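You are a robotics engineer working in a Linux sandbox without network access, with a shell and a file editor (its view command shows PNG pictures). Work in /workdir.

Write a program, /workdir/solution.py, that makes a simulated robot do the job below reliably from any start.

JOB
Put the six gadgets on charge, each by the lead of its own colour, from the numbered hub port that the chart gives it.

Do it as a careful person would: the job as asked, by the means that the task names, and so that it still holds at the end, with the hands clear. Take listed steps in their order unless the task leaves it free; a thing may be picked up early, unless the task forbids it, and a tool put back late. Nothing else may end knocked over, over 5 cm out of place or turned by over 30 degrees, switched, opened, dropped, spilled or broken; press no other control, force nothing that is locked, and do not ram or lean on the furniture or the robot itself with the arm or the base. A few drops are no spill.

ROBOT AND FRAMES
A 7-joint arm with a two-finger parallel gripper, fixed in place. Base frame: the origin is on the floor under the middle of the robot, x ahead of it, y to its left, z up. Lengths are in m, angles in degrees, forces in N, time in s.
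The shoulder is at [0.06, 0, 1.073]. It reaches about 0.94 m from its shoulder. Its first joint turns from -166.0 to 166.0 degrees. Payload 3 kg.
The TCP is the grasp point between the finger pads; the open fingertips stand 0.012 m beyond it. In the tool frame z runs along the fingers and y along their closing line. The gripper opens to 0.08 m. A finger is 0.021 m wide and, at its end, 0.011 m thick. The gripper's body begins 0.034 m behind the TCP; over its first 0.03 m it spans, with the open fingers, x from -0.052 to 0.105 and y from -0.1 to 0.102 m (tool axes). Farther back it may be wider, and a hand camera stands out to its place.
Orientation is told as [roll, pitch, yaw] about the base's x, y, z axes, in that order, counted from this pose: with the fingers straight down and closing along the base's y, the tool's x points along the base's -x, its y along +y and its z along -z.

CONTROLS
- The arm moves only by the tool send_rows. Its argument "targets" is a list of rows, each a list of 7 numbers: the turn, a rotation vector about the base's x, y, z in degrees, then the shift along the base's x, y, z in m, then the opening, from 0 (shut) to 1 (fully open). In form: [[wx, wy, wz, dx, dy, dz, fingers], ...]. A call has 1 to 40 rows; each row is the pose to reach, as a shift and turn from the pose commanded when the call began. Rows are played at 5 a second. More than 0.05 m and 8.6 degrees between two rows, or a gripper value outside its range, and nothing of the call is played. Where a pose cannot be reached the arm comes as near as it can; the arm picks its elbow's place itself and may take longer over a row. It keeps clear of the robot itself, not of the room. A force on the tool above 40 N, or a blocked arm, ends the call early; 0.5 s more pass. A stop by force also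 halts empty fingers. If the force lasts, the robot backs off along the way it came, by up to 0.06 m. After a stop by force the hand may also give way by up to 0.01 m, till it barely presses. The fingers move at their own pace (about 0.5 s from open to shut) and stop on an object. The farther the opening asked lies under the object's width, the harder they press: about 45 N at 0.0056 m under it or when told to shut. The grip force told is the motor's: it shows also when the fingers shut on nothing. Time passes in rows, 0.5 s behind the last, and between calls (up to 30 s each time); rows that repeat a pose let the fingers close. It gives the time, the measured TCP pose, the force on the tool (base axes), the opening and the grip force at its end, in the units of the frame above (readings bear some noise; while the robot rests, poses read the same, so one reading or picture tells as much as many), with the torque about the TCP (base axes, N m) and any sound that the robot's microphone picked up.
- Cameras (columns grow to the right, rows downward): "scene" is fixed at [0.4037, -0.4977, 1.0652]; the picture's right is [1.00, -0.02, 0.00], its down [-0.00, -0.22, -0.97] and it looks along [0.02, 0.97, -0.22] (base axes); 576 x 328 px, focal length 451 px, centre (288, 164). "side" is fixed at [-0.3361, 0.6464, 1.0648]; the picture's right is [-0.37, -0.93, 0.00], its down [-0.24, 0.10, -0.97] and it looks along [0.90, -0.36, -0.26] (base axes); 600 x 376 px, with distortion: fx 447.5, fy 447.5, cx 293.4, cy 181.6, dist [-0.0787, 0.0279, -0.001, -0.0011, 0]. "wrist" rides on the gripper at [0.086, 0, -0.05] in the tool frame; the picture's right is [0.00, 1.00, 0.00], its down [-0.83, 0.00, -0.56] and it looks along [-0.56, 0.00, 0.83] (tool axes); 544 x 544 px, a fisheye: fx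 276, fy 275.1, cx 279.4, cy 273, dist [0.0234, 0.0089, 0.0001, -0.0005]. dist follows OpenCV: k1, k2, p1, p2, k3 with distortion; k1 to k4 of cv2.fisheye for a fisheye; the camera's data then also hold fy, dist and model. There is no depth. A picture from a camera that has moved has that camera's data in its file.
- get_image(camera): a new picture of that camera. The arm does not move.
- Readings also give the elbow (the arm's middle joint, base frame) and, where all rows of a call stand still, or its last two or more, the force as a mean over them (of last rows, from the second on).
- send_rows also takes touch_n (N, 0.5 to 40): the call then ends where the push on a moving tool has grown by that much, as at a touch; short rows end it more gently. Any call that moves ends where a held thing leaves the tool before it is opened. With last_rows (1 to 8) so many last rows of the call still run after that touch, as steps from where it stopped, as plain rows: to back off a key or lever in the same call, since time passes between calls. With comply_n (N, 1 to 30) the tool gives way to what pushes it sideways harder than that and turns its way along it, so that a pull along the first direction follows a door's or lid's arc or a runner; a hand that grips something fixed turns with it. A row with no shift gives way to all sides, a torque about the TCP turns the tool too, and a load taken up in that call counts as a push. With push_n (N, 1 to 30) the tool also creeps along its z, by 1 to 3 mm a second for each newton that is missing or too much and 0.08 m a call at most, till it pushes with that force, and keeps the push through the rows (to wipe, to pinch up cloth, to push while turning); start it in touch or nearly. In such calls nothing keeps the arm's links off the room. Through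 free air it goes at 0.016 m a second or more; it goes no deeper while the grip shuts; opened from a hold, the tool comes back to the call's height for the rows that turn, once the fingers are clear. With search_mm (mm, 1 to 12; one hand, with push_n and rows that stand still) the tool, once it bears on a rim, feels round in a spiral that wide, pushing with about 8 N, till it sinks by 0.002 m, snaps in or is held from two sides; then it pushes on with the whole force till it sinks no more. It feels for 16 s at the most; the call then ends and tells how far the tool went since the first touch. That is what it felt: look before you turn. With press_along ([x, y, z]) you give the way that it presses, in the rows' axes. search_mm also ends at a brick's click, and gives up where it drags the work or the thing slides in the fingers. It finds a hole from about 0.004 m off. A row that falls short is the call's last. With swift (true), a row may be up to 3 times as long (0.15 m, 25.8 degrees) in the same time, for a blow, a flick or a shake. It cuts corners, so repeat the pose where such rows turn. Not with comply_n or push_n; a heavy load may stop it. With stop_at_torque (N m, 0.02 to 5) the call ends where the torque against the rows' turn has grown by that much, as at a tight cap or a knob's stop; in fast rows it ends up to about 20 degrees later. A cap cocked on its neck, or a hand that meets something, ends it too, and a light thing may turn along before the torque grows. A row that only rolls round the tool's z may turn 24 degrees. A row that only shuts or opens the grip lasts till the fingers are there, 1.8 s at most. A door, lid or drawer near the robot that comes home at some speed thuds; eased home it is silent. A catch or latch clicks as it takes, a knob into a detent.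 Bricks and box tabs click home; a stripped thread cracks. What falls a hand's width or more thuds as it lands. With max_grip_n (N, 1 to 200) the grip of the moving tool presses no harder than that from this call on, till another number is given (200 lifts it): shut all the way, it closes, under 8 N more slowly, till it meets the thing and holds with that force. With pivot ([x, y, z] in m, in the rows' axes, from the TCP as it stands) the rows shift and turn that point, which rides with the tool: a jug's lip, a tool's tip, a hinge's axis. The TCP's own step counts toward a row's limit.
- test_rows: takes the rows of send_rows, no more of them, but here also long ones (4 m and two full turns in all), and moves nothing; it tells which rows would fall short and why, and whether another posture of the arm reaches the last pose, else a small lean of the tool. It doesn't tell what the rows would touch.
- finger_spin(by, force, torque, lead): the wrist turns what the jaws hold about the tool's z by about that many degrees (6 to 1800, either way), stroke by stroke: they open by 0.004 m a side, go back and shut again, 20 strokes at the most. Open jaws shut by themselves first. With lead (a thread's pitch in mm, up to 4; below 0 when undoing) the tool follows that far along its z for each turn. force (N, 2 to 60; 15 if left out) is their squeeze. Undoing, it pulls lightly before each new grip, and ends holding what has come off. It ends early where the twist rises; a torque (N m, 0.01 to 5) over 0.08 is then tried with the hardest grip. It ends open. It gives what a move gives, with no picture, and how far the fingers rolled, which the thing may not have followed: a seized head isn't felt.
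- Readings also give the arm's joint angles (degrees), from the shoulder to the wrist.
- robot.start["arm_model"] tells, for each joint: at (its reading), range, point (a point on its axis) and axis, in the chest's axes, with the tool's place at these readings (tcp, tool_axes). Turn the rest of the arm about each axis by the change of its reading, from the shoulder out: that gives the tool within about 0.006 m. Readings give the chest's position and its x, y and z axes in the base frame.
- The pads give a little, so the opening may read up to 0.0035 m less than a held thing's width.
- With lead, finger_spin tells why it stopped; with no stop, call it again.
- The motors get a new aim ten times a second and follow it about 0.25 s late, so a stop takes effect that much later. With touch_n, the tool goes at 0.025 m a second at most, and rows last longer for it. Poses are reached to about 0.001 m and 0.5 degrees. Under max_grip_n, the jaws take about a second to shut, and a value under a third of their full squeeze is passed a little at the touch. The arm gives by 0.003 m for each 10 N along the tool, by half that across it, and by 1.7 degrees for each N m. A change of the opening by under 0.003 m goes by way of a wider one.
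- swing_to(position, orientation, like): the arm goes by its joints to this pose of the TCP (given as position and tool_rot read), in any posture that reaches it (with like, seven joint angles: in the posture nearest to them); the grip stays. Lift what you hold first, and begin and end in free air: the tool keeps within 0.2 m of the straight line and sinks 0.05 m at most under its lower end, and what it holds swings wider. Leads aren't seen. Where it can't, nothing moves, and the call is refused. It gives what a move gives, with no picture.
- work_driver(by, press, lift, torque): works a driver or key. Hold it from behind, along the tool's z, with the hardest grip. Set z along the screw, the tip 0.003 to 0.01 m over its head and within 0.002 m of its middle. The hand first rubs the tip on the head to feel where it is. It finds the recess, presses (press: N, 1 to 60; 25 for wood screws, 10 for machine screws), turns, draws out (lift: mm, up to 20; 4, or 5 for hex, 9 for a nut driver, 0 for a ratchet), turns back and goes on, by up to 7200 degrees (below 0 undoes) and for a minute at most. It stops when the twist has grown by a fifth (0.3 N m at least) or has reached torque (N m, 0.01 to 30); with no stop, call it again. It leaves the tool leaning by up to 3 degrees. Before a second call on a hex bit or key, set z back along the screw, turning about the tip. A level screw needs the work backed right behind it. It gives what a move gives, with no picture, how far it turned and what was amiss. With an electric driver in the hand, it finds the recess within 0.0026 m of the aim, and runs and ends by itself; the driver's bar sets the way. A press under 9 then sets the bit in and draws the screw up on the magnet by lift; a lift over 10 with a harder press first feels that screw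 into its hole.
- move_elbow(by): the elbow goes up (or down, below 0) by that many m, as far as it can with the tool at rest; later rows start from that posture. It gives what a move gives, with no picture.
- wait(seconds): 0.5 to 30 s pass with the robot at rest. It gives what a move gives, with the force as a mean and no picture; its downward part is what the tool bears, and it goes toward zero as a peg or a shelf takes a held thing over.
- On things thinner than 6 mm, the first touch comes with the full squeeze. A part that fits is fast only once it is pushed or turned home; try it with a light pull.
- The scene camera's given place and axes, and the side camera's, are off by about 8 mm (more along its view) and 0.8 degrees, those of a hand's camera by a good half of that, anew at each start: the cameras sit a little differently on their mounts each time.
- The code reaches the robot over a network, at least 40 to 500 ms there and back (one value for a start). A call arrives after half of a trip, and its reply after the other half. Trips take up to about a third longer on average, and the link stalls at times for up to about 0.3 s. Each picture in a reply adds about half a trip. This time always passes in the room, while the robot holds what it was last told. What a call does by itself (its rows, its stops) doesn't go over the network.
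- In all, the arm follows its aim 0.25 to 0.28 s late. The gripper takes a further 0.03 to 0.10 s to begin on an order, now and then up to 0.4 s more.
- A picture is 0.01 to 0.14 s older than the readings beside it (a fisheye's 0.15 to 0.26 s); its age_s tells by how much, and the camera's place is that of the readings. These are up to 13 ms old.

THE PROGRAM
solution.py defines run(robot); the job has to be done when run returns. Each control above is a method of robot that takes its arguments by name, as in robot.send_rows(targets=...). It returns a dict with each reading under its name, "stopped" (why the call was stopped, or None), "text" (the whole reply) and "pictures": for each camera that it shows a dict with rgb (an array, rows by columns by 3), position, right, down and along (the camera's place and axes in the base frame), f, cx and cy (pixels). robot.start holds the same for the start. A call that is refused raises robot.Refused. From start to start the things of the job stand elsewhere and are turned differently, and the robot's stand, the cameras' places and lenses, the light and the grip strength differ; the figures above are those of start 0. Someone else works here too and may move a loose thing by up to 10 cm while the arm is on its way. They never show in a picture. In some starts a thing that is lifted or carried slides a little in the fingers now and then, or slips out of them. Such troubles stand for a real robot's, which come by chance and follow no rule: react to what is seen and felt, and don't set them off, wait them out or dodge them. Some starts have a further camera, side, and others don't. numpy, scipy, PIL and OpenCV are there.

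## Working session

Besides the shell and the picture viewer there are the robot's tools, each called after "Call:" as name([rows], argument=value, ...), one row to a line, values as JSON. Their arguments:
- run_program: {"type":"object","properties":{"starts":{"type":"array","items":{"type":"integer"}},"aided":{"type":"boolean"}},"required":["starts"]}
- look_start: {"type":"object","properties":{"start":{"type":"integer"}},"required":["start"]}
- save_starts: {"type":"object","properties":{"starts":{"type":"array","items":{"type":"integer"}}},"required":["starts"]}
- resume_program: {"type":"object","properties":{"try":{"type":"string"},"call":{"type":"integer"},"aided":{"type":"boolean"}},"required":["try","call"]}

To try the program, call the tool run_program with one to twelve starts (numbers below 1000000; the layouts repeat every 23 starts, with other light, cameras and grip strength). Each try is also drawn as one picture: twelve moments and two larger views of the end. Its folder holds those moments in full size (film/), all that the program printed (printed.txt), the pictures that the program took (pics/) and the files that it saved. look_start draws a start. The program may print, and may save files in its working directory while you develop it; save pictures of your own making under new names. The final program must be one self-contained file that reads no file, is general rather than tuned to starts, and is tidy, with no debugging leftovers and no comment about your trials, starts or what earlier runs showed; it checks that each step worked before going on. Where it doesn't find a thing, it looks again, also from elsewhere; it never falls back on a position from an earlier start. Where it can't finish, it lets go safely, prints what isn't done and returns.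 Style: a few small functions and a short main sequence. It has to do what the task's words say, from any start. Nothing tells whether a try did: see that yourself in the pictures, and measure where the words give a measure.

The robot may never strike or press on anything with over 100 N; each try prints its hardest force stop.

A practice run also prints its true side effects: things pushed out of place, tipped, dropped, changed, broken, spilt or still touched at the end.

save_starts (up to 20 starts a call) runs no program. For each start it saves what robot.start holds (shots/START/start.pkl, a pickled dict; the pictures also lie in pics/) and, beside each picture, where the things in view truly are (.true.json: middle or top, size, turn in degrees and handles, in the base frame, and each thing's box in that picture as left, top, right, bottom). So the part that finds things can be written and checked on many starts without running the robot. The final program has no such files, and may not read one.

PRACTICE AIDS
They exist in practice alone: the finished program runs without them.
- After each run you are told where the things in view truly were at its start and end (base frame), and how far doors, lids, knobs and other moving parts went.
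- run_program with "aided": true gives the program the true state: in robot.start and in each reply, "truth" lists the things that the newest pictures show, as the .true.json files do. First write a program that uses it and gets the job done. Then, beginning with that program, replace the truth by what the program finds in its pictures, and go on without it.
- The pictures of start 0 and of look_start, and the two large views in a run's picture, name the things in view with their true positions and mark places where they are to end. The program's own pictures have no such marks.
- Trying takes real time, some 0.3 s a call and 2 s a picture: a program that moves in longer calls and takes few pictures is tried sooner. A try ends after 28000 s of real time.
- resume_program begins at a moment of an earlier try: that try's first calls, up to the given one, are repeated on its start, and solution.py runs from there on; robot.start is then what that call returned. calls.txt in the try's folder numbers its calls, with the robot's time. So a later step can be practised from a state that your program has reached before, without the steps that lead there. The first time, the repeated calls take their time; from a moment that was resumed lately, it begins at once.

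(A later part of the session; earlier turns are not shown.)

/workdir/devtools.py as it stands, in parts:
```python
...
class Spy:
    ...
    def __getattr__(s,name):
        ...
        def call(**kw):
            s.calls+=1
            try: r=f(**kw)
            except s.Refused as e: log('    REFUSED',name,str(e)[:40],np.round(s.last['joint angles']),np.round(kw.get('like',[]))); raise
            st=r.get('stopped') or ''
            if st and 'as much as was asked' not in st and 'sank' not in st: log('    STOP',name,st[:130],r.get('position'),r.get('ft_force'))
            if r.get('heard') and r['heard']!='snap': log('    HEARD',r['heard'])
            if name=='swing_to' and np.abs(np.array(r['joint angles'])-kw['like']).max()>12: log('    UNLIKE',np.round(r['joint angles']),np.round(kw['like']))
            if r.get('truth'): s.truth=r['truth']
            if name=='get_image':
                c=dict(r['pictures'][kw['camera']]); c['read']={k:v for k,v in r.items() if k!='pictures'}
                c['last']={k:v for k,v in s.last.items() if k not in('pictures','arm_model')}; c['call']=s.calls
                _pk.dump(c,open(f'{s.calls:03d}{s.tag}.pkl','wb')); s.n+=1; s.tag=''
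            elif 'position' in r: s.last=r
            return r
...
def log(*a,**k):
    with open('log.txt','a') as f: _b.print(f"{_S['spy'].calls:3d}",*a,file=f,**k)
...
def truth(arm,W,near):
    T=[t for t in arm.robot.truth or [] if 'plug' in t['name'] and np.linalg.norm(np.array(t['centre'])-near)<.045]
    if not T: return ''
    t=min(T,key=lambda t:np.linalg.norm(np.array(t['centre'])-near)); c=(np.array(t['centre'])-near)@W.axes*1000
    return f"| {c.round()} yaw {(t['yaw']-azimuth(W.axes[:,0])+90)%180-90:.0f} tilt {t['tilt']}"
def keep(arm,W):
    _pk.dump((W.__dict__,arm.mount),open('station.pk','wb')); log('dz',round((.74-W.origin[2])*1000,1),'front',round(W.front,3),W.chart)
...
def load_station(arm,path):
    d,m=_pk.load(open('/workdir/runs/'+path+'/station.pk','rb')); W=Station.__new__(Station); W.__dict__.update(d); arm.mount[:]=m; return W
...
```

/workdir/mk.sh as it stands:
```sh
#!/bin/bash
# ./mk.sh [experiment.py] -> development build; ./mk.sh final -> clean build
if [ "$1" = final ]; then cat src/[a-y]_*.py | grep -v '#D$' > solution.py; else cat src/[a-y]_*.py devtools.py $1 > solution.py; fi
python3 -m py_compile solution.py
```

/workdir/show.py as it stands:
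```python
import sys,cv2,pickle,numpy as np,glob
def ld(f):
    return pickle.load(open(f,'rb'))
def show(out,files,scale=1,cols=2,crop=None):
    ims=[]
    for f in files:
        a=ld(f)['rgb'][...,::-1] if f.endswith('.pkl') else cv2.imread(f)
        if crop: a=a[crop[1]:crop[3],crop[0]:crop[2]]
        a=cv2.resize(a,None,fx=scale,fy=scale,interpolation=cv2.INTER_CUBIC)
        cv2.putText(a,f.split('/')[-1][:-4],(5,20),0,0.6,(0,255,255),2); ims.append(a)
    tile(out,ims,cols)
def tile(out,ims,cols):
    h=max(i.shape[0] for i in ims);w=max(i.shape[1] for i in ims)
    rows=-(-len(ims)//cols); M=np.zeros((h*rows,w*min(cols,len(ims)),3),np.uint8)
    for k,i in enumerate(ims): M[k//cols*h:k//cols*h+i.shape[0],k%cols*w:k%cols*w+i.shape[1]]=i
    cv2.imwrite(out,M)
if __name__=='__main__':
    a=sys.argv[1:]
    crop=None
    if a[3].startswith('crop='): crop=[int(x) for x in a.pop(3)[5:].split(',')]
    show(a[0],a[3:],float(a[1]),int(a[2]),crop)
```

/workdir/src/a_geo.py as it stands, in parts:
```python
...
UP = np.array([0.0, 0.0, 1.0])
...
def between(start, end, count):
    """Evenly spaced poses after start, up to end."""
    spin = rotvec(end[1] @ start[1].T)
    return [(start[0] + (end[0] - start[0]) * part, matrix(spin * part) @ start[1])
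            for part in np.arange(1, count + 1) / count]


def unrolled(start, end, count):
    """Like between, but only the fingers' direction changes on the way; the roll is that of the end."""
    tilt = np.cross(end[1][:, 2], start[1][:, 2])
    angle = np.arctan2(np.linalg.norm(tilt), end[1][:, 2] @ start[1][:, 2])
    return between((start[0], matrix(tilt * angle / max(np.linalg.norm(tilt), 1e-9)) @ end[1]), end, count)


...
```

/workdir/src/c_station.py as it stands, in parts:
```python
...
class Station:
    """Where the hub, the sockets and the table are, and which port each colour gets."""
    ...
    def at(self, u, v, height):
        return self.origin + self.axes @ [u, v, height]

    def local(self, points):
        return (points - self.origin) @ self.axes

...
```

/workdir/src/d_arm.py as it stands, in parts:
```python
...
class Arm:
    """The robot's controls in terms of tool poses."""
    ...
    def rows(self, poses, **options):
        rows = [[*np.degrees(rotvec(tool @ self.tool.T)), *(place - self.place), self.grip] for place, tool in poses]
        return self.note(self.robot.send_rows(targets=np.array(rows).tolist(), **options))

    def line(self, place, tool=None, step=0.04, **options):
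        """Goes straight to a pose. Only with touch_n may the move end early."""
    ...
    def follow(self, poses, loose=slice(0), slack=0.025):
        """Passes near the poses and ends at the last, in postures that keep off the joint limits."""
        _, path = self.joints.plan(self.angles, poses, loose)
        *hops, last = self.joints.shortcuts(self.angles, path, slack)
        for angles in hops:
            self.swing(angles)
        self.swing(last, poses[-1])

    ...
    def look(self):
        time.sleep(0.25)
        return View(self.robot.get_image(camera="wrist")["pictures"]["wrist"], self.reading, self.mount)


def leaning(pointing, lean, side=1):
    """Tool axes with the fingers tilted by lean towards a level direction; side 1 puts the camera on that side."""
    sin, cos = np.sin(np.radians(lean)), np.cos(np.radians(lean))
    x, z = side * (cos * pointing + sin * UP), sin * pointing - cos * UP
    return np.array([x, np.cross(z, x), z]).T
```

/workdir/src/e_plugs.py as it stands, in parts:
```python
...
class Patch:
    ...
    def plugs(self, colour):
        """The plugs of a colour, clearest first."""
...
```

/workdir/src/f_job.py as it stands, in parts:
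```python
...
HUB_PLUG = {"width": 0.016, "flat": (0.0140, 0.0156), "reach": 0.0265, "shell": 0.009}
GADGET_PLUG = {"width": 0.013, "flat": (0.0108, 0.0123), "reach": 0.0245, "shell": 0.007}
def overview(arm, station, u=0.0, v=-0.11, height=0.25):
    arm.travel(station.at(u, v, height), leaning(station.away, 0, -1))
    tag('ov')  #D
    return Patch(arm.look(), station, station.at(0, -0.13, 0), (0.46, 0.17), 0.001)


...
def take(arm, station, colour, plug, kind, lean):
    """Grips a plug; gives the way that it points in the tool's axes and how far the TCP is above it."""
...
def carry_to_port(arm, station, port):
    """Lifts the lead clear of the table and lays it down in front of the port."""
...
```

View /workdir/v/a.png

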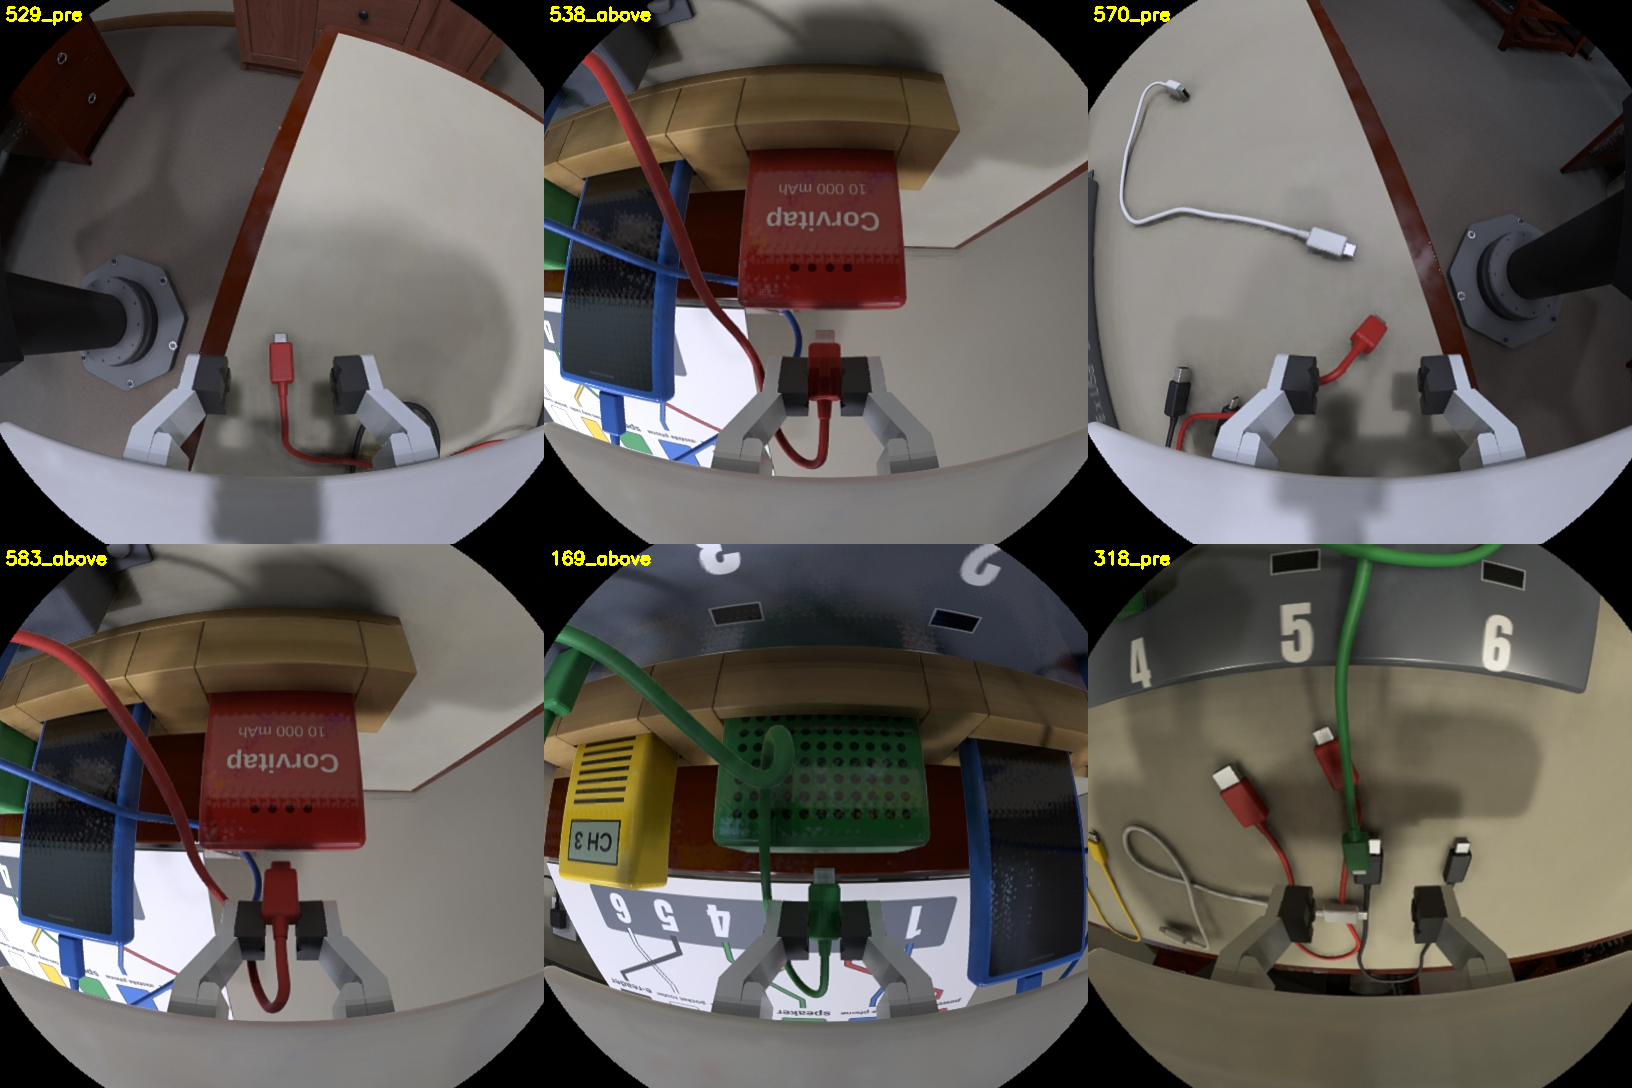

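```bash
cd /workdir && sed -n 196,199p runs/015_start6/calls.txt | cut -c1-300; sed -n 238,241p runs/015_start6/calls.txt | cut -c1-300; cat > exp.py <<'E'
def experiment(robot):
    arm=Arm(robot); W=load_station(arm,'015_start6'); arm.grip=0
    gad=W.local(arm.place)[2]>.1
    hole=W.sockets['yellow'] if gad else W.ports[2]
    top=arm.place.copy(); tool=arm.tool.copy(); rim=top-.007*UP
    def st(t): log(t,((arm.place-rim)@W.axes*1000).round(1),'F',(np.array(arm.reading['ft_force'])@W.axes).round(1),arm.sounds,truth(arm,W,hole)); arm.sounds.clear()
    def up():
        arm.rows([(arm.place+.002*k*UP,arm.tool) for k in range(1,12)]); s=list(arm.sounds); arm.sounds.clear(); return s
    for du,dv in [(0,0),(0,1),(0,-1),(0,2),(0,-2),(1,0),(-1,0),(2,0),(-2,0),(0,3),(0,.5)]:
        g=top+W.axes@[du/1000,dv/1000,-.003]
        for _ in range(2): arm.rows([(g,tool)])
        p=arm.place.copy()
        arm.rows([(p-.0015*k*UP,tool) for k in range(1,14)],touch_n=12); st(f'{du},{dv} start {((p-rim)@W.axes*1000).round(1)}')
        log('      out',up())
    arm.look(); st('end')
E
./mk.sh exp.py
```

```text
196 371.1 s send_rows
197 374.8 s send_rows
198 375.9 s send_rows
199 377.5 s send_rows
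238 446.2 s send_rows
239 450.0 s send_rows
240 451.2 s send_rows
241 452.7 s send_rows
```

Call:
resume_program(try="015_start6", call=238, aided=true)

```text
start 6: the program ran to its end; ended at 535 s after 45 calls; force stops 4, the hardest at 40 N; side effects: none; picture: runs/016_start6/film.png
truly, at the start (base frame, m): charging lead middle [0.465, 0.35, 0.743]; hub plug middle [0.507, 0.458, 0.744], turned -32.0 degrees; gadget plug middle [0.535, 0.417, 0.744], turned -28.0 degrees; charging lead middle [0.302, 0.634, 0.742]; hub plug middle [0.327, 0.74, 0.744], turned -27.0 degrees; gadget plug middle [0.373, 0.715, 0.744], turned -27.0 degrees; charging lead middle [0.611, 0.194, 0.742]; hub plug middle [0.669, 0.286, 0.744], turned -46.0 degrees; gadget plug middle [0.704, 0.248, 0.744], turned -46.0 degrees; charging lead middle [0.258, 0.449, 0.742]; hub plug middle [0.319, 0.538, 0.744], turned -48.0 degrees; gadget plug middle [0.353, 0.498, 0.744], turned -48.0 degrees; charging lead middle [0.356, 0.457, 0.742]; hub plug middle [0.424, 0.544, 0.744], turned -55.0 degrees; gadget plug middle [0.453, 0.501, 0.744], turned -55.0 degrees; charging lead middle [0.485, 0.296, 0.743]
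truly, at the end (base frame, m): charging lead middle [0.465, 0.35, 0.743]; hub plug middle [0.507, 0.458, 0.744], turned -32.0 degrees; gadget plug middle [0.535, 0.418, 0.744], turned -27.0 degrees; charging lead middle [0.381, 0.678, 0.761]; hub plug middle [0.453, 0.644, 0.778], turned 136.0 degrees; gadget plug middle [0.313, 0.558, 0.744], turned 162.0 degrees; charging lead middle [0.624, 0.47, 0.786]; hub plug middle [0.579, 0.516, 0.778], turned 134.0 degrees; gadget plug middle [0.547, 0.392, 0.746], turned 140.0 degrees; charging lead middle [0.258, 0.449, 0.742]; hub plug middle [0.32, 0.538, 0.744], turned -48.0 degrees; gadget plug middle [0.353, 0.499, 0.744], turned -48.0 degrees; charging lead middle [0.359, 0.456, 0.742]; hub plug middle [0.426, 0.545, 0.744], turned -45.0 degrees; gadget plug middle [0.453, 0.501, 0.744], turned -55.0 degrees; charging lead middle [0.485, 0.296, 0.743]
```

```bash
cd /workdir; head -12 runs/016_start6/log.txt | cut -c1-200; wc -l runs/015_start6/calls.txt; sed -n 40,50p runs/015_start6/calls.txt;  grep -c get_image runs/015_start6/calls.txt; sed -n 1,60p runs/015_start6/log.txt | grep -n -E 'REFUSED|above'
```

```text
  3 0,0 start [ 0.  -0.3  6.9] [0. 0. 7.] F [-0.5  0.1  3.2] [] 
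  4       out []
  7 0,1 start [0.5 1.5 7.1] [-0.5  2.3  7.4] F [ 0.8 -0.8  2.9] [] 
  8       out []
 11 0,-1 start [ 0.7 -0.6  7.1] [ 1.1 -1.2  7.2] F [ 1.1 -0.5  3.4] [] 
 12       out []
 15 0,2 start [0.1 3.2 7.1] [0.5 3.2 7.2] F [-0.2 -0.6  2.7] [] 
 16       out []
 19 0,-2 start [ 0.2 -1.6  7.2] [ 0.1 -1.8  7.2] F [ 1.6 -1.1  3.7] [] 
 20       out []
 23 1,0 start [0.6 0.1 7.1] [1.4 1.1 7.1] F [0.6 0.5 2.8] [] 
 24       out []
828 runs/015_start6/calls.txt
40 66.3 s swing_to
41 69.8 s swing_to
42 71.7 s swing_to
43 73.3 s swing_to
44 75.6 s swing_to
45 76.9 s send_rows
46 77.4 s get_image
47 79.6 s send_rows
48 85.4 s send_rows
49 86.5 s send_rows
50 88.1 s send_rows
125
6: 37    took lean 45 skew 0 above 0.9 w 0.0149
7: 46    above | [-0. -1. 22.] yaw -1 tilt 2
13: 64    took lean 0 skew 0 above 5.2 w 0.0128
17: 82    took lean 45 skew 0 above 2.5 w 0.0112
18: 87    above | [-0. -0. 25.] yaw 0 tilt 1
32:116    took lean 45 skew 0 above 0.9 w 0.015
33:119     REFUSED swing_to it found no way there; nothing moved [ 36.   1. -10. 128.  77.  13.  50.] [ 45.  -8.   1. 140.  68.   1. -26.]
34:126    above | [-1. -0. 23.] yaw 0 tilt 2
40:146    took lean 0 skew 0 above 8.0 w 0.0116
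44:164    took lean 45 skew 0 above 0.9 w 0.0116
45:169    above | [-0. -1. 21.] yaw 1 tilt 0
52:188    took lean 45 skew 0 above 1.1 w 0.0147
53:196    above | [-1. -0. 21.] yaw 1 tilt 1
59:215    took lean 0 skew 0 above 3.2 w 0.0117
```

```bash
cd /workdir && python3 - <<'E'
s=open('devtools.py').read()
s=s.replace("except s.Refused as e: log(","except s.Refused as e: s.calls-=1; log(")
open('devtools.py','w').write(s)
E
cat > exp.py <<'E'
def experiment(robot):
    arm=Arm(robot); W=Station(arm); keep(arm,W)
    gad=START%2; col='blue' if gad else 'green'; kind=GADGET_PLUG if gad else HUB_PLUG
    P=overview(arm,W); plug=sorted(P.plugs(col)[:2],key=lambda p:p.width)[0 if gad else 1]
    take(arm,W,col,plug,kind,45); hole=W.sockets[col] if gad else W.ports[3]; tool=leaning(W.away,45,-1)
    rim=hole-arm.held[1]*W.away+kind['reach']*UP
    if gad:
        here=W.local(arm.place); high=W.at(here[0],-.16,.3),arm.tool
        poses=between((arm.place,arm.tool),high,4)+unrolled(high,(W.at(-.157,-.15,.3),tool),6)+between((W.at(-.157,-.15,.3),tool),(rim+.03*UP,tool),4)
        arm.follow(poses,loose=slice(3,10))
    else: carry_to_port(arm,W,hole)
    def st(t): log(t,((arm.place-rim)@W.axes*1000).round(1),'F',(np.array(arm.reading['ft_force'])@W.axes).round(1),arm.sounds,truth(arm,W,hole) if 'end' in t else ''); arm.sounds.clear()
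    arm.line(rim+.006*UP,tool,step=.015); arm.look(); st('end')
    for du,dv in [(0,0),(0,1),(0,-1),(0,2),(0,-2),(1,0),(-1,0),(2,0),(-2,0),(0,3),(0,.5)]:
        g=rim+W.axes@[du/1000,dv/1000,.004]
        arm.rows([(g,tool)])
        arm.rows([(g-.0015*k*UP,tool) for k in range(1,14)],touch_n=10); st(f'{du},{dv}')
        if arm.place[2]<rim[2]-.002:
            p=arm.place; arm.rows([(p-.0015*k*UP,tool) for k in range(1,14)],touch_n=18); st('     on')
            p=arm.place; arm.rows([(p+.001*k*UP,tool) for k in range(1,8)],touch_n=4); st('     pull')
        p=arm.place; arm.rows([(p+.002*k*UP,tool) for k in range(1,int((g[2]-p[2])/.002)+3)])
    arm.line(rim+.006*UP,tool,step=.015); arm.look(); st('end')
E
./mk.sh exp.py
```

```text
(no output)
```

Call:
run_program(starts=[0,20,21,1], aided=true)

```text
start 0: the program ran to its end; ended at 175 s after 89 calls; force stops 0; side effects: charge green usb is still touched; picture: runs/017_start0/film.png
truly, at the start (base frame, m): charging lead middle [0.45, 0.244, 0.742]; hub plug middle [0.492, 0.332, 0.744], turned -23.0 degrees; gadget plug middle [0.54, 0.311, 0.744], turned -23.0 degrees; charging lead middle [0.146, 0.497, 0.742]; hub plug middle [0.232, 0.563, 0.744], turned -67.0 degrees; gadget plug middle [0.252, 0.515, 0.744], turned -67.0 degrees; charging lead middle [0.534, 0.105, 0.742]; hub plug middle [0.624, 0.165, 0.744], turned -70.0 degrees; gadget plug middle [0.641, 0.116, 0.744], turned -70.0 degrees; charging lead middle [0.248, 0.389, 0.742]; hub plug middle [0.333, 0.456, 0.744], turned -66.0 degrees; gadget plug middle [0.354, 0.408, 0.744], turned -66.0 degrees; charging lead middle [0.357, 0.349, 0.742]; hub plug middle [0.423, 0.435, 0.744], turned -52.0 degrees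; gadget plug middle [0.455, 0.394, 0.744], turned -52.0 degrees; charging lead middle [0.451, 0.166, 0.742]
truly, at the end (base frame, m): charging lead middle [0.449, 0.245, 0.742]; hub plug middle [0.492, 0.332, 0.744], turned -23.0 degrees; gadget plug middle [0.539, 0.311, 0.744], turned -26.0 degrees; charging lead middle [0.146, 0.497, 0.742]; hub plug middle [0.232, 0.563, 0.744], turned -67.0 degrees; gadget plug middle [0.252, 0.515, 0.744], turned -67.0 degrees; charging lead middle [0.576, 0.339, 0.791]; hub plug middle [0.545, 0.409, 0.793], turned 134.0 degrees; gadget plug middle [0.488, 0.256, 0.749], turned 125.0 degrees; charging lead middle [0.248, 0.389, 0.742]; hub plug middle [0.333, 0.456, 0.744], turned -66.0 degrees; gadget plug middle [0.354, 0.408, 0.744], turned -66.0 degrees; charging lead middle [0.357, 0.349, 0.742]; hub plug middle [0.423, 0.435, 0.744], turned -52.0 degrees; gadget plug middle [0.455, 0.394, 0.744], turned -52.0 degrees; charging lead middle [0.451, 0.166, 0.742]

start 20: the program ran to its end; ended at 154 s after 81 calls; force stops 0; side effects: charge green usb is still touched; picture: runs/017_start20/film.png
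truly, at the start (base frame, m): charging lead middle [0.546, 0.118, 0.742]; hub plug middle [0.589, 0.217, 0.744], turned -37.0 degrees; gadget plug middle [0.63, 0.185, 0.744], turned -37.0 degrees; charging lead middle [0.323, 0.438, 0.742]; hub plug middle [0.404, 0.509, 0.744], turned -62.0 degrees; gadget plug middle [0.428, 0.463, 0.744], turned -62.0 degrees; charging lead middle [0.607, -0.052, 0.742]; hub plug middle [0.666, 0.038, 0.744], turned -47.0 degrees; gadget plug middle [0.701, 0.0, 0.744], turned -47.0 degrees; charging lead middle [0.383, 0.216, 0.742]; hub plug middle [0.397, 0.323, 0.744], turned -21.0 degrees; gadget plug middle [0.445, 0.304, 0.744], turned -21.0 degrees; charging lead middle [0.478, 0.227, 0.742]; hub plug middle [0.542, 0.315, 0.744], turned -50.0 degrees; gadget plug middle [0.575, 0.275, 0.744], turned -50.0 degrees; charging lead middle [0.591, 0.063, 0.742]
truly, at the end (base frame, m): charging lead middle [0.546, 0.118, 0.742]; hub plug middle [0.589, 0.217, 0.744], turned -37.0 degrees; gadget plug middle [0.629, 0.185, 0.744], turned -39.0 degrees; charging lead middle [0.323, 0.438, 0.742]; hub plug middle [0.404, 0.509, 0.744], turned -62.0 degrees; gadget plug middle [0.428, 0.463, 0.744], turned -62.0 degrees; charging lead middle [0.7, 0.257, 0.79]; hub plug middle [0.65, 0.304, 0.793], turned 135.0 degrees; gadget plug middle [0.634, 0.167, 0.746], turned 144.0 degrees; charging lead middle [0.383, 0.216, 0.742]; hub plug middle [0.397, 0.323, 0.744], turned -21.0 degrees; gadget plug middle [0.445, 0.304, 0.744], turned -21.0 degrees; charging lead middle [0.478, 0.227, 0.742]; hub plug middle [0.542, 0.315, 0.744], turned -50.0 degrees; gadget plug middle [0.575, 0.275, 0.744], turned -50.0 degrees; charging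 lead middle [0.591, 0.063, 0.742]

start 21: the program ran to its end; ended at 122 s after 77 calls; force stops 0; side effects: charge blue usb c is still touched; picture: runs/017_start21/film.png
truly, at the start (base frame, m): charging lead middle [0.547, 0.274, 0.742]; hub plug middle [0.576, 0.378, 0.744], turned -29.0 degrees; gadget plug middle [0.621, 0.352, 0.744], turned -29.0 degrees; charging lead middle [0.293, 0.537, 0.742]; hub plug middle [0.368, 0.616, 0.744], turned -57.0 degrees; gadget plug middle [0.395, 0.572, 0.744], turned -57.0 degrees; charging lead middle [0.605, 0.064, 0.74]; hub plug middle [0.636, 0.167, 0.744], turned -31.0 degrees; gadget plug middle [0.681, 0.14, 0.744], turned -31.0 degrees; charging lead middle [0.37, 0.428, 0.742]; hub plug middle [0.432, 0.516, 0.744], turned -49.0 degrees; gadget plug middle [0.466, 0.476, 0.744], turned -49.0 degrees; charging lead middle [0.481, 0.359, 0.742]; hub plug middle [0.507, 0.464, 0.744], turned -28.0 degrees; gadget plug middle [0.552, 0.439, 0.744], turned -28.0 degrees; charging lead middle [0.623, 0.202, 0.742]
truly, at the end (base frame, m): charging lead middle [0.547, 0.274, 0.742]; hub plug middle [0.576, 0.378, 0.744], turned -29.0 degrees; gadget plug middle [0.621, 0.352, 0.744], turned -29.0 degrees; charging lead middle [0.493, 0.668, 0.86]; hub plug middle [0.39, 0.618, 0.746], turned -59.0 degrees; gadget plug middle [0.564, 0.623, 0.912], turned 135.0 degrees; charging lead middle [0.605, 0.064, 0.74]; hub plug middle [0.636, 0.167, 0.744], turned -31.0 degrees; gadget plug middle [0.681, 0.14, 0.744], turned -31.0 degrees; charging lead middle [0.37, 0.428, 0.742]; hub plug middle [0.432, 0.516, 0.744], turned -49.0 degrees; gadget plug middle [0.466, 0.476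, 0.744], turned -49.0 degrees; charging lead middle [0.481, 0.359, 0.742]; hub plug middle [0.507, 0.464, 0.744], turned -28.0 degrees; gadget plug middle [0.552, 0.439, 0.744], turned -28.0 degrees; charging lead middle [0.623, 0.202, 0.742]

start 1: the program ran to its end; ended at 151 s after 90 calls; force stops 0; side effects: charge blue usb c is still touched; picture: runs/017_start1/film.png
truly, at the start (base frame, m): charging lead middle [0.409, 0.28, 0.742]; hub plug middle [0.482, 0.361, 0.744], turned -57.0 degrees; gadget plug middle [0.51, 0.317, 0.744], turned -57.0 degrees; charging lead middle [0.133, 0.487, 0.742]; hub plug middle [0.213, 0.56, 0.744], turned -62.0 degrees; gadget plug middle [0.237, 0.514, 0.744], turned -62.0 degrees; charging lead middle [0.535, 0.115, 0.743]; hub plug middle [0.631, 0.169, 0.744], turned -69.0 degrees; gadget plug middle [0.639, 0.119, 0.744], turned -74.0 degrees; charging lead middle [0.285, 0.285, 0.743]; hub plug middle [0.324, 0.386, 0.744], turned -34.0 degrees; gadget plug middle [0.366, 0.356, 0.744], turned -35.0 degrees; charging lead middle [0.345, 0.317, 0.742]; hub plug middle [0.383, 0.418, 0.744], turned -35.0 degrees; gadget plug middle [0.426, 0.388, 0.744], turned -35.0 degrees; charging lead middle [0.515, 0.126, 0.744]
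truly, at the end (base frame, m): charging lead middle [0.409, 0.28, 0.742]; hub plug middle [0.482, 0.361, 0.744], turned -57.0 degrees; gadget plug middle [0.51, 0.317, 0.744], turned -57.0 degrees; charging lead middle [0.399, 0.585, 0.841]; hub plug middle [0.269, 0.558, 0.745], turned 116.0 degrees; gadget plug middle [0.458, 0.587, 0.913], turned 135.0 degrees; charging lead middle [0.535, 0.115, 0.743]; hub plug middle [0.631, 0.169, 0.744], turned -69.0 degrees; gadget plug middle [0.639, 0.119, 0.744], turned -74.0 degrees; charging lead middle [0.285, 0.285, 0.743]; hub plug middle [0.324, 0.386, 0.744], turned -34.0 degrees; gadget plug middle [0.366, 0.356, 0.744], turned -35.0 degrees; charging lead middle [0.345, 0.317, 0.742]; hub plug middle [0.383, 0.418, 0.744], turned -35.0 degrees; gadget plug middle [0.426, 0.388, 0.744], turned -35.0 degrees; charging lead middle [0.515, 0.126, 0.744]
```

```bash
cd /workdir; for s in 0 20 21 1; do echo "## $s"; grep -v -E 'UNLIKE|REFUSED|hover|dz' runs/017_start$s/log.txt | sed -E "s/[][']//g; s/ +/ /g" | cut -c1-110; done
```

```text
## 0
 32 took lean 45 skew 6 above 1.9 w 0.0149
 41 end -1.3 0.2 6.7 F 0.6 -0.4 0.9 | -0. -1. 24. yaw -2 tilt 1
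 43 0,0 -0.8 1.2 -4.5 F -0.2 1.1 -0.4 
 44 on -0.6 1.5 -9.1 F -0.4 1. -0.8 snap 
 45 pull -0.7 1.7 -9. F -0.6 1.1 -0.2 
 46 HEARD pop
 48 0,1 -0.3 1.2 -5.1 F -0. 0.3 0. pop 
 49 on -0.6 1.3 -8.9 F -0.8 -2.8 0.9 snap 
 50 pull -0.7 1.1 -9. F -2.6 1.6 -0.9 
 51 HEARD pop
 53 0,-1 -0.6 0.6 -4.9 F -2.6 1.6 -1.8 pop 
 54 on -0.7 0.7 -9. F -2.8 1.5 0. snap 
 55 pull -0.7 1. -8.8 F -2.1 3.4 -0.3 
 56 HEARD pop
 58 0,2 -0.2 0.8 -4.1 F -1.1 1.1 -1.1 pop 
 59 on -0.6 0.9 -9.2 F 0. 0. 1.1 snap 
 60 pull -0.7 1. -9.1 F 0.7 -0.4 -0.9 
 61 HEARD pop
 63 0,-2 0.6 -1.9 -0.2 F -0.1 -0.8 1.5 pop 
 66 1,0 0.3 0.7 -0.2 F -0.6 0.8 1. 
 69 -1,0 -0.9 0.6 -5.1 F 0.2 0.4 0. 
 70 on -0.4 0.9 -8.8 F -0.4 1.3 1.2 snap 
 71 pull -0.4 0.9 -8.8 F 0.8 0.1 -0.1 
 72 HEARD pop
 74 2,0 1.7 -0.3 -0.2 F 0.4 -0.9 1.4 pop 
 77 -2,0 -2.6 -0. -0.3 F 0.8 -1.3 2.2 
 80 0,3 0.1 2.9 -0.4 F -0.2 -1.1 1. 
 83 0,0.5 -0.7 0.6 -5.4 F -0.4 -0.4 -2. 
 84 on -0.4 0.4 -9.3 F -0.1 0.5 0.6 snap 
 85 pull -0.6 0.8 -9.1 F -0. 0.3 -0.2 
 86 HEARD pop
 88 end 0.5 0.4 6.8 F 0.2 -1.2 -0.1 pop | 0. -0. 24. yaw -1 tilt 1
 88 END t 174.0
## 20
 30 took lean 45 skew 0 above 2.2 w 0.0152
 38 end 0.9 0.7 5.8 F 0.3 -0.3 0.3 | 1. -1. 23. yaw 0 tilt 3
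 40 0,0 0.6 0.7 -4.5 F -0.2 -0.1 1.9 
 41 on 0.8 0.5 -9.2 F 0.5 0.8 0. snap 
 42 pull 0.9 0.7 -9. F 0.8 -0.5 0. 
 43 HEARD pop
 45 0,1 0.3 0.5 -5.3 F -0.2 0.8 0.9 pop 
 46 on 0.2 0.7 -9.1 F 2.5 -0.1 0.7 snap 
 47 pull -0.1 1. -9. F 3. -0.1 0.3 
 48 HEARD pop
 50 0,-1 -0.5 -1.7 -0.3 F -0.7 -0.3 1.5 pop 
 53 0,2 0.4 1.4 -4.2 F -1.2 -2.6 1.3 
 54 on 0.7 0.9 -9.1 F 0.1 -4. 2.1 snap 
 55 pull 0.6 1. -9. F 0.6 -3.7 0.8 
 56 HEARD pop
 58 0,-2 -0.1 -1.4 -0.3 F -0.2 -0.6 1.1 pop 
 61 1,0 1.9 -0.7 -0.2 F -0.6 0.4 1.7 
 64 -1,0 0.2 -1.4 -0.2 F -0.3 -1.3 2.1 
 67 2,0 2.4 -0.8 -0.3 F -0.7 -1.1 0.7 
 70 -2,0 -1.7 -0.4 -0.4 F 1.2 0.4 0.9 
 73 0,3 0.5 1.5 -4.6 F 0.4 -0.3 -2.1 
 74 on 0.4 1.3 -9.2 F -0.8 -3.2 1.5 snap 
 75 pull 0.4 1.4 -9.1 F -0.8 -3.8 -0.1 
 76 HEARD pop
 78 0,0.5 -0.8 0.9 -0.4 F 1. 1.8 0.2 pop 
 81 end 0.2 0.1 6.1 F 0.3 -0.1 0.1 | 0. -2. 24. yaw 0 tilt 3
 81 END t 153.1
## 21
 35 took lean 45 skew 0 above 1.2 w 0.0117
 42 end -0.8 -0.8 5.7 F -0.1 -1.1 -0.4 | -1. -2. 20. yaw 1 tilt 0
 44 0,0 0.2 1.7 -1.7 F 0.6 -0.8 0.2 
 47 0,1 -0.4 0.7 -1.6 F -0.4 -0.4 0.5 
 50 0,-1 -0.5 -1.3 -1.7 F -0.1 0.4 -0.2 
 53 0,2 -0.1 2.2 -1.7 F 1.4 0.4 -0.2 
 56 0,-2 0.5 -2.5 -1.3 F -0.1 0.9 1.1 
 59 1,0 0.1 0.2 -1.5 F -1. 0.8 0.9 
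 62 -1,0 -0.1 0.5 -1.4 F 0.5 -0.1 -0.6 
 65 2,0 2. -0.1 -0.8 F -1. -0. 0. 
 68 -2,0 -1.6 0.4 -1.2 F 0.1 0.7 -0.6 
 71 0,3 0. 4.1 -1.1 F -0.3 0.4 0.6 
 74 0,0.5 -0.4 0.6 -1.3 F 1.3 -0.4 -0.5 
 77 end 0.9 0.5 5.1 F -0.3 -0.1 -2.4 | 1. -1. 20. yaw 0 tilt 0
 77 END t 121.6
## 1
 30 took lean 45 skew 0 above 0.7 w 0.0119
 37 end 0.2 -0.4 5.9 F 0. -0.7 0.1 | 0. -1. 20. yaw 0 tilt 1
 39 0,0 0.1 0.6 -0.2 F -1.5 -0.5 0.8 
 42 0,1 0. 2.3 -1.7 F 0.8 -0.6 -1.8 
 45 0,-1 -0.5 -0.3 -2.9 F 0.1 0.1 -1.6 
 46 on -0.1 -0.1 -5.7 F -0.7 0.7 0. snap 
 47 pull 0. -0.6 0.3 F -0.8 0.1 -1.7 
 50 0,2 -1. 2.1 -5.8 F 1.3 -0.6 0.4 
 51 on -1.3 3.3 -5.9 F -1.3 -0.6 2. 
 52 pull -0.1 2.6 0.2 F -0.6 -1. -1.7 
 55 0,-2 0. -2.5 -5.7 F 0.1 0.1 1.3 
 56 on -0.4 -1.8 -6.1 F 0.4 0.1 -0.1 
 57 pull -0.5 -2.2 0.2 F 0.8 0.8 -2. 
 60 1,0 0.2 0. -5.7 F -0.8 -0.3 0.9 
 61 on -0.3 -0.1 -6. F -1.6 -0.3 0.8 
 62 pull 0. -0.1 -0.1 F 0.3 0.3 -1.9 
 65 -1,0 -1.4 0.4 -5.9 F 0.3 0.1 1.1 
 66 on -1.5 0.3 -6. F 0.4 0.1 -0.5 
 67 pull -1.9 -0.1 0.3 F -0.8 0.3 -2.9 
 70 2,0 1.5 0.6 -5.7 F 0.5 -0.8 0.5 
 71 on 0.5 0.3 -5.8 F -0.6 -0.4 0.3 
 72 pull 2.2 -0.6 0.5 F 0. -1.1 -2.1 
 75 -2,0 -1.3 0.4 -5.9 F 0.4 0.4 -0.7 
 76 on -1.3 0.6 -6.1 F 0.8 0.2 0.3 
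 77 pull -2.6 0.4 -0. F -0.1 -0.8 -2.5 
 80 0,3 -0.6 3.1 -6. F 0.3 -0.3 1.2 
 81 on -0.4 2.9 -5.9 F 0. -1. 0.8 
 82 pull 0.3 3.3 0.1 F 0.1 -1.3 -1.5 
 85 0,0.5 -1.7 0.8 -6. F 0.1 -0.2 0.7 
 86 on -1.1 0.9 -5.9 F -1.1 -0.6 1.6 
 87 pull -1. 0.2 0.1 F 0.8 1. -2.2 
 90 end 0.3 -0.2 5.7 F -0.3 -0.8 -2.8 | 0. -1. 20. yaw 0 tilt 1
 90 END t 150.8
```

```bash
cd /workdir/runs && ls 015_start6/*_in.pkl 015_start0/*_in.pkl 015_start6/*end.pkl 015_start0/*end.pkl; python3 ../show.py ../v/a.png 1.4 2 $(ls 015_start6/*_in.pkl | tail -1) $(ls 015_start0/*_in.pkl | tail -1)  015_start6/*end.pkl 015_start0/*end.pkl
```

```text
015_start0/047_in.pkl
015_start0/102_in.pkl
015_start0/306_in.pkl
015_start0/599_in.pkl
015_start0/638_in.pkl
015_start0/672_in.pkl
015_start0/728_in.pkl
015_start0/789_end.pkl
015_start6/052_in.pkl
015_start6/132_in.pkl
015_start6/175_in.pkl
015_start6/202_in.pkl
015_start6/244_in.pkl
015_start6/485_in.pkl
015_start6/777_in.pkl
015_start6/826_in.pkl
015_start6/830_end.pkl
```

View /workdir/v/a.png

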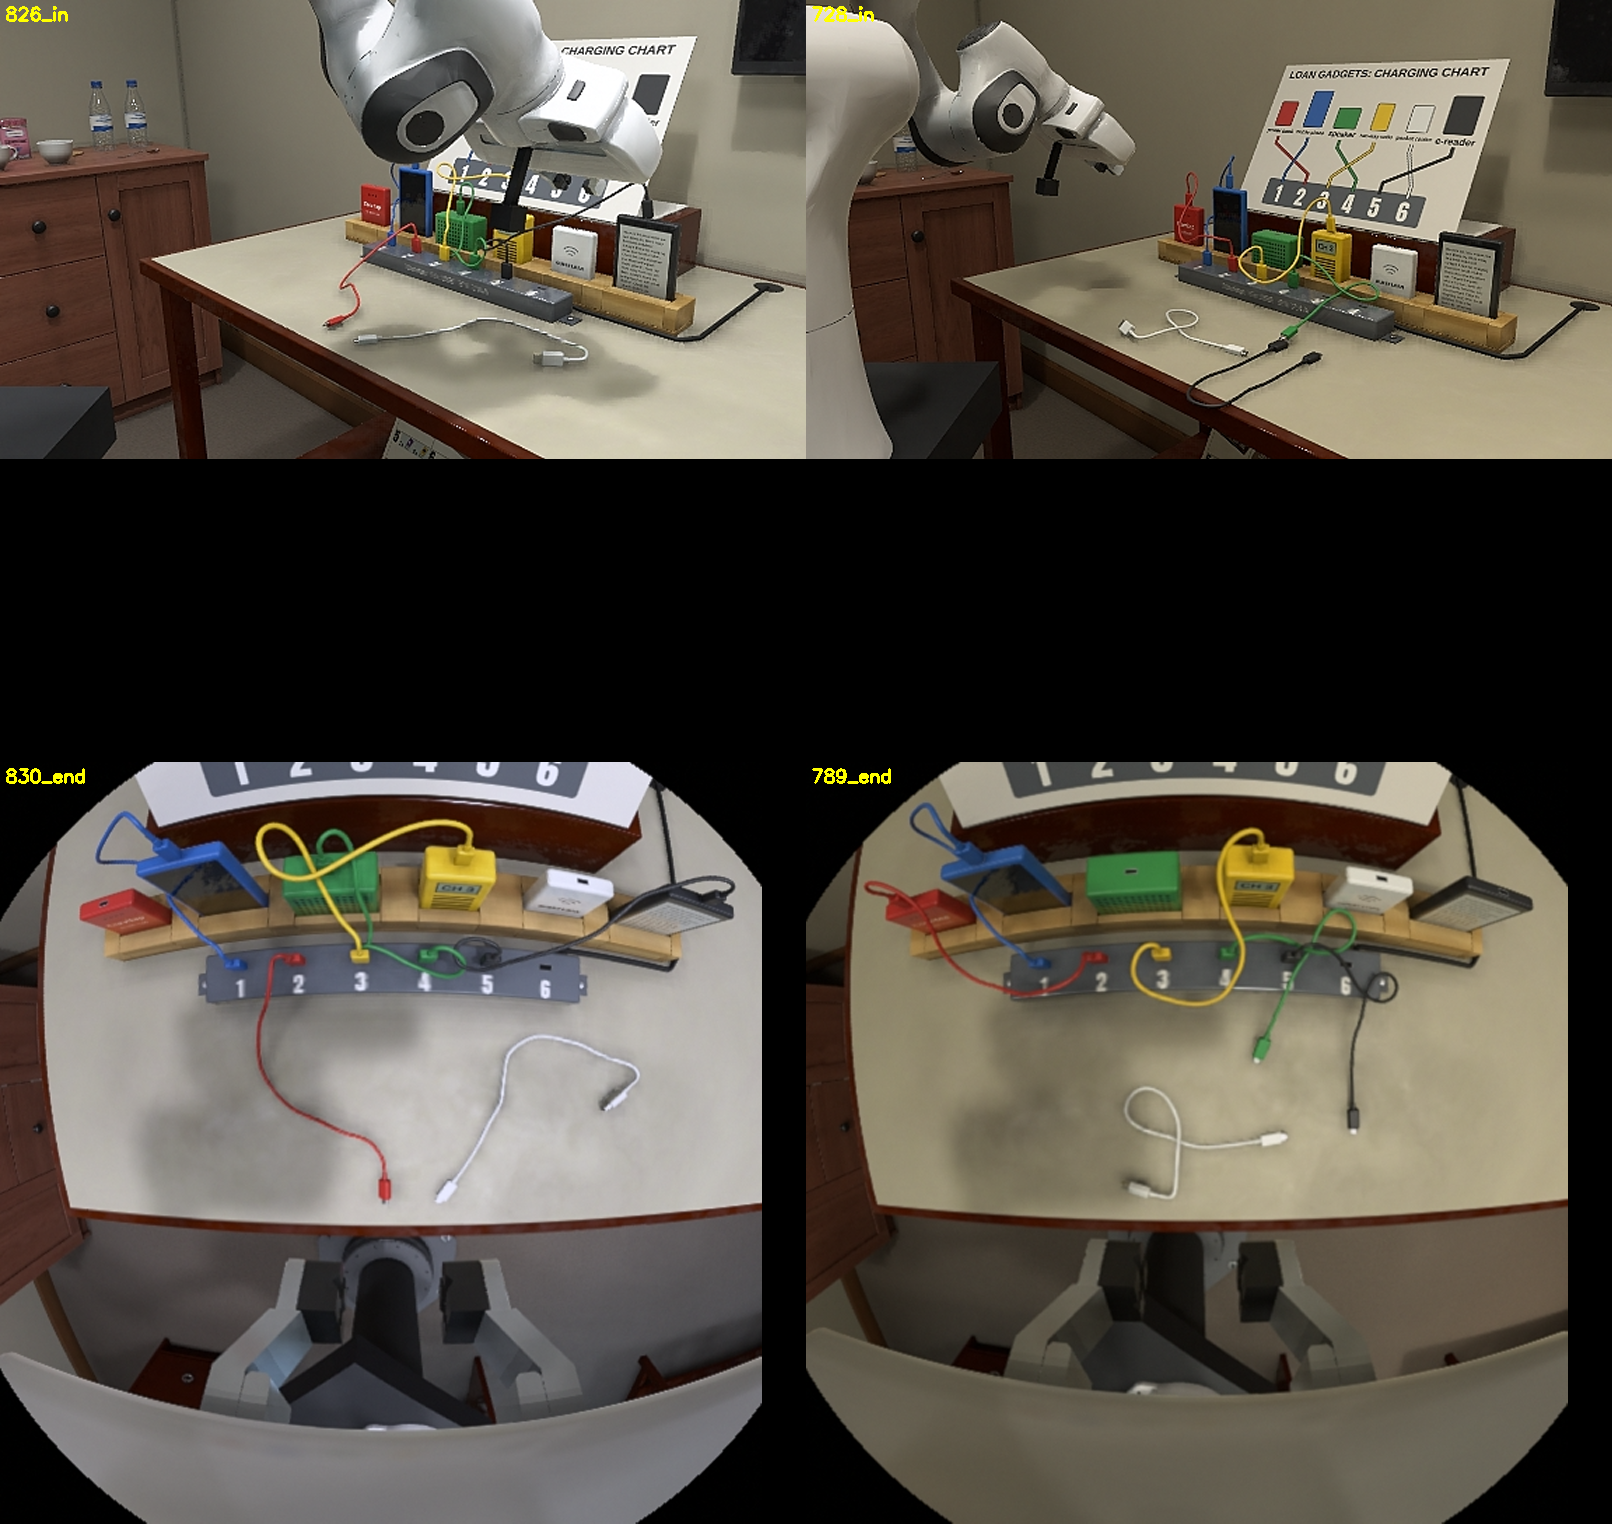

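```bash
cd /workdir/runs && ls 010_start0 011_start21 012_start21 013_start0 | tr '\n' ' '; for r in 010_start0 012_start21; do echo "### $r"; sed -n '/^def run/,$p' $r/solution.py | cut -c1-220 | head -48; done
```

```text
010_start0: 000.pkl 001.pkl 002.pkl 003.pkl 004.pkl 005.pkl 006.pkl 007_pre.pkl calls.txt film film.png log.txt pics printed.txt solution.py station.pk  011_start21: 000_a.pkl 001_pre.pkl 002_down.pkl 003_down.pkl 004_over.pkl 005_above.pkl 006_in.pkl 007_back.pkl 008_end.pkl 009_end.pkl calls.txt film film.png log.txt pics printed.txt solution.py  012_start21: 000_a.pkl 001_pre.pkl 002_pulled.pkl 003_staged.pkl 004_staged.pkl 005_pre.pkl 006_held.pkl 007_over.pkl 008_above.pkl 009_after.pkl 010_back.pkl 011_end.pkl 012_end.pkl calls.txt film film.png log.txt pics printed.txt solution.py  013_start0: 000.pkl 001.pkl 002.pkl 003.pkl 004.pkl 005.pkl 006.pkl 007_ov.pkl 008_pre.pkl calls.txt film film.png log.txt pics printed.txt solution.py station.pk ### 010_start0
def run(robot):
    arm=Arm(Spy(robot)); W=Station(arm); v=W.away
    print(W.origin,azimuth(v),arm.mount,W.chart,{k:(W.local(p)*1000).round(1).tolist() for k,p in W.sockets.items()},DEBUG['sock'],DEBUG['chart'])
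    _pk.dump((W.__dict__,arm.mount),open('station.pk','wb'))
    k={0:0,6:2,21:3,22:4,3:0,20:1}[START]; col=TRUE_ORDER[k]
    T=robot.start['truth']; t=[x for x in T if x['name']=='hub plug'][k]; print(col,tstr(t,W))
    d=heading(t['yaw']+90); c=np.array(t['centre']); tcp=c+d*(0.0165-0.0095-0.017); tcp[2]=W.origin[2]+0.0165
    R=leaning(d,45)
    arm.travel(tcp+.12*UP,R); arm.grip=.4; arm.line(tcp+.04*UP,R); snap(arm,'pre')
    arm.line(tcp+.006*UP,R,step=.015); arm.line(tcp,R,step=.003,touch_n=5); show(arm,'down')
    arm.fingers(0); show(arm,'shut'); print(tstr(tru(arm,'hub plug',c),W))
    port=W.ports[W.chart[col]]; up=W.local(port)[0]; here=W.local(tcp)
    R2=leaning(v,45,-1)
    high=W.at(here[0],-.17,.34)
    arm.line(arm.place+.03*UP,step=.015)
    arm.follow(between((arm.place,arm.tool),(high,leaning(v,45)),4)); show(arm,'high')
    snap(arm,'high','scene')
    over=W.at(up,-.2,.34); best=None
    for s in (1,-1):
        poses=[(high+(over-high)*f,leaning(v,45)@turn(UP,s*180*f)) for f in np.arange(1,7)/6]
        cost=arm.joints.plan(arm.angles,poses,False)[0]; print('roll',s,cost)
        if best is None or cost<best[0]: best=cost,poses,s
    arm.follow(best[1]); show(arm,'rolled'); snap(arm,'rolled','scene'); snap(arm,'rolled')
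    g=tru(arm,'gadget plug',arm.place-.25*UP); print(tstr(g,W))
    goal=port-.0125*v+(.0265+.012)*UP
    arm.follow([(W.at(up,-.2,.29),R2),(W.at(up,-.19,.24),R2),(W.at(up,-.14,.19),R2),(W.at(up,-.07,.14),R2),(goal+.03*UP,R2)]); show(arm,'laid'); snap(arm,'laid','scene')
    arm.line(goal,R2,step=.015); snap(arm,'above'); print(tstr(tru(arm,'hub plug',port),W),W.local(arm.place))
    arm.line(goal-.026*UP,R2,step=.003,touch_n=5); show(arm,'touch'); print(W.local(arm.place),arm.reading.get('heard'))
    arm.rows([(arm.place,arm.tool)]*3,push_n=15,search_mm=4,press_along=[0,0,-1]); show(arm,'search'); print(W.local(arm.place),arm.reading['text'][-400:]);print(tstr(tru(arm,'hub plug',port),W))
    arm.fingers(.4); show(arm,'open'); print(W.local(arm.place))
    arm.line(arm.place-.05*arm.tool[:,2]+.02*UP,step=.02); snap(arm,'back','scene')
    arm.travel(W.at(up,-.19,.2),leaning(v,30)); snap(arm,'end'); snap(arm,'end','scene')
    print(tstr(tru(arm,'hub plug',port),W)); print([tstr(t,W) for t in arm.robot.truth if t['name']=='gadget plug'])
### 012_start21
def run(robot):
    arm=Arm(Spy(robot)); arm.grip=.4
    W=load_station(arm,{21:'010_start21',6:'010_start6'}[START]); v=W.away; W.origin[2]=.74; col={21:'yellow',6:'green'}[START]
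    snap(arm,'a')
    port=W.ports[W.chart[col]]; pu=W.local(port)[0]
    cands=[t for t in arm.robot.truth if t['name']=='gadget plug']; [print(tstr(t,W)) for t in cands]
    t=tru(arm,'gadget plug',W.at(pu-.05,-.16,0)); print('->',tstr(t,W),t)
    d=heading(t['yaw']+90) if START==21 else heading(t.get('heading',t['yaw'])); d*=-np.sign(d@v); c=np.array(t['centre']); tcp=c-d*.004; tcp[2]=.753
    if START==6: return
    R=leaning(d,0)
    arm.travel(tcp+.10*UP,R); arm.grip=.28; arm.line(tcp+.03*UP,R); snap(arm,'pre')
    arm.line(tcp+.008*UP,R,step=.012); arm.line(tcp,R,step=.0012,touch_n=3); show(arm,'down')
    arm.fingers(0); show(arm,'shut'); print(tstr(tru(arm,'gadget plug',c),W))
    h=arm.place[2]-.74
    arm.line(arm.place+.03*UP,step=.015)
    spot=W.at(-.10,-.235,h); d=unit((spot-port)*[1,1,0]); R=leaning(d,0)
    arm.line(spot+.03*UP,R,step=.02); show(arm,'pulled'); snap(arm,'pulled','scene')
    arm.line(spot+.002*UP,R,step=.01); arm.fingers(.3); arm.line(spot+.12*UP); snap(arm,'staged'); snap(arm,'staged','scene')
    t=tru(arm,'gadget plug',spot); print('staged',tstr(t,W))
    d=heading(t['yaw']+90); d*=-np.sign(d@v); c=np.array(t['centre']); tcp=c+d*(0.015-0.007-0.017); tcp[2]=.7565
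    R=leaning(d,45)
    arm.travel(tcp+.10*UP,R); arm.grip=.3; arm.line(tcp+.04*UP,R); snap(arm,'pre')
    arm.line(tcp+.008*UP,R,step=.012); arm.line(tcp-.003*UP,R,step=.0012,touch_n=2); show(arm,'down'); low=arm.place.copy()
    arm.line(low+.002*UP,R); arm.fingers(0,max_grip_n=6); show(arm,'light'); print(tstr(tru(arm,'gadget plug',c),W))
    arm.line(low+.0005*UP,R,step=.001); show(arm,'flat')
    arm.fingers(0,max_grip_n=200); show(arm,'shut'); snap(arm,'held'); print(tstr(tru(arm,'gadget plug',c),W),arm.reading['finger_force'])
    off=arm.place[2]-.744
    hole=W.sockets[col].copy(); hole[2]+=.0012; R2=leaning(v,45,-1)
    goal=hole-off*v+(.024+.008)*UP; g=W.local(goal); h=W.local(arm.place)
    arm.line(arm.place+.03*UP,step=.015)
    mid=(W.at((h[0]+g[0])/2,-.10,g[2]+.02),leaning(v,0,-1))
    arm.follow(between((arm.place,arm.tool),mid,4)+between(mid,(goal+.03*UP,R2),5)); show(arm,'over'); snap(arm,'over','scene')
    arm.line(goal,R2,step=.015); snap(arm,'above'); print(tstr(tru(arm,'gadget plug',hole),W),W.local(arm.place),W.local(hole),off)
    for du,dv in [(0,-3),(0,3),(0,-2),(0,2),(0,-1),(0,1),(-2,0),(2,0),(-1,0),(1,0),(0,0)]:
        p=goal+W.axes@[du,dv,0]/1000
        arm.line(p,R2,step=.005); p0=W.local(arm.place)
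        arm.line(p-.020*UP,R2,step=.002,touch_n=6); r=arm.reading
        print((du,dv),'#',arm.robot.calls,(p0*1000).round(1),(W.local(arm.place)*1000).round(1),r.get('heard'),r['ft_force'],tstr(tru(arm,'gadget plug',hole),W),(r['stopped'] or '')[:60])
        arm.line(arm.place*[1,1,0]+goal*UP,R2,step=.005)
    snap(arm,'after')
    arm.line(goal,R2,step=.005);arm.line(goal-.020*UP,R2,step=.002,touch_n=4)
    arm.rows([(arm.place,arm.tool)]*3,push_n=12,search_mm=4,press_along=[0,0,-1]); show(arm,'search'); print(W.local(arm.place),arm.reading.get('heard'),arm.reading.get('the tool went since the first touch'));print(tstr(
    arm.fingers(.3); show(arm,'open')
    arm.line(arm.place-.05*arm.tool[:,2]+.02*UP,step=.02); snap(arm,'back','scene')
    arm.travel(W.at(0,-.1,.25),leaning(v,30)); snap(arm,'end'); snap(arm,'end','scene')
    print(tstr(tru(arm,'gadget plug',hole),W),tstr(tru(arm,'hub plug',hole),W))
```

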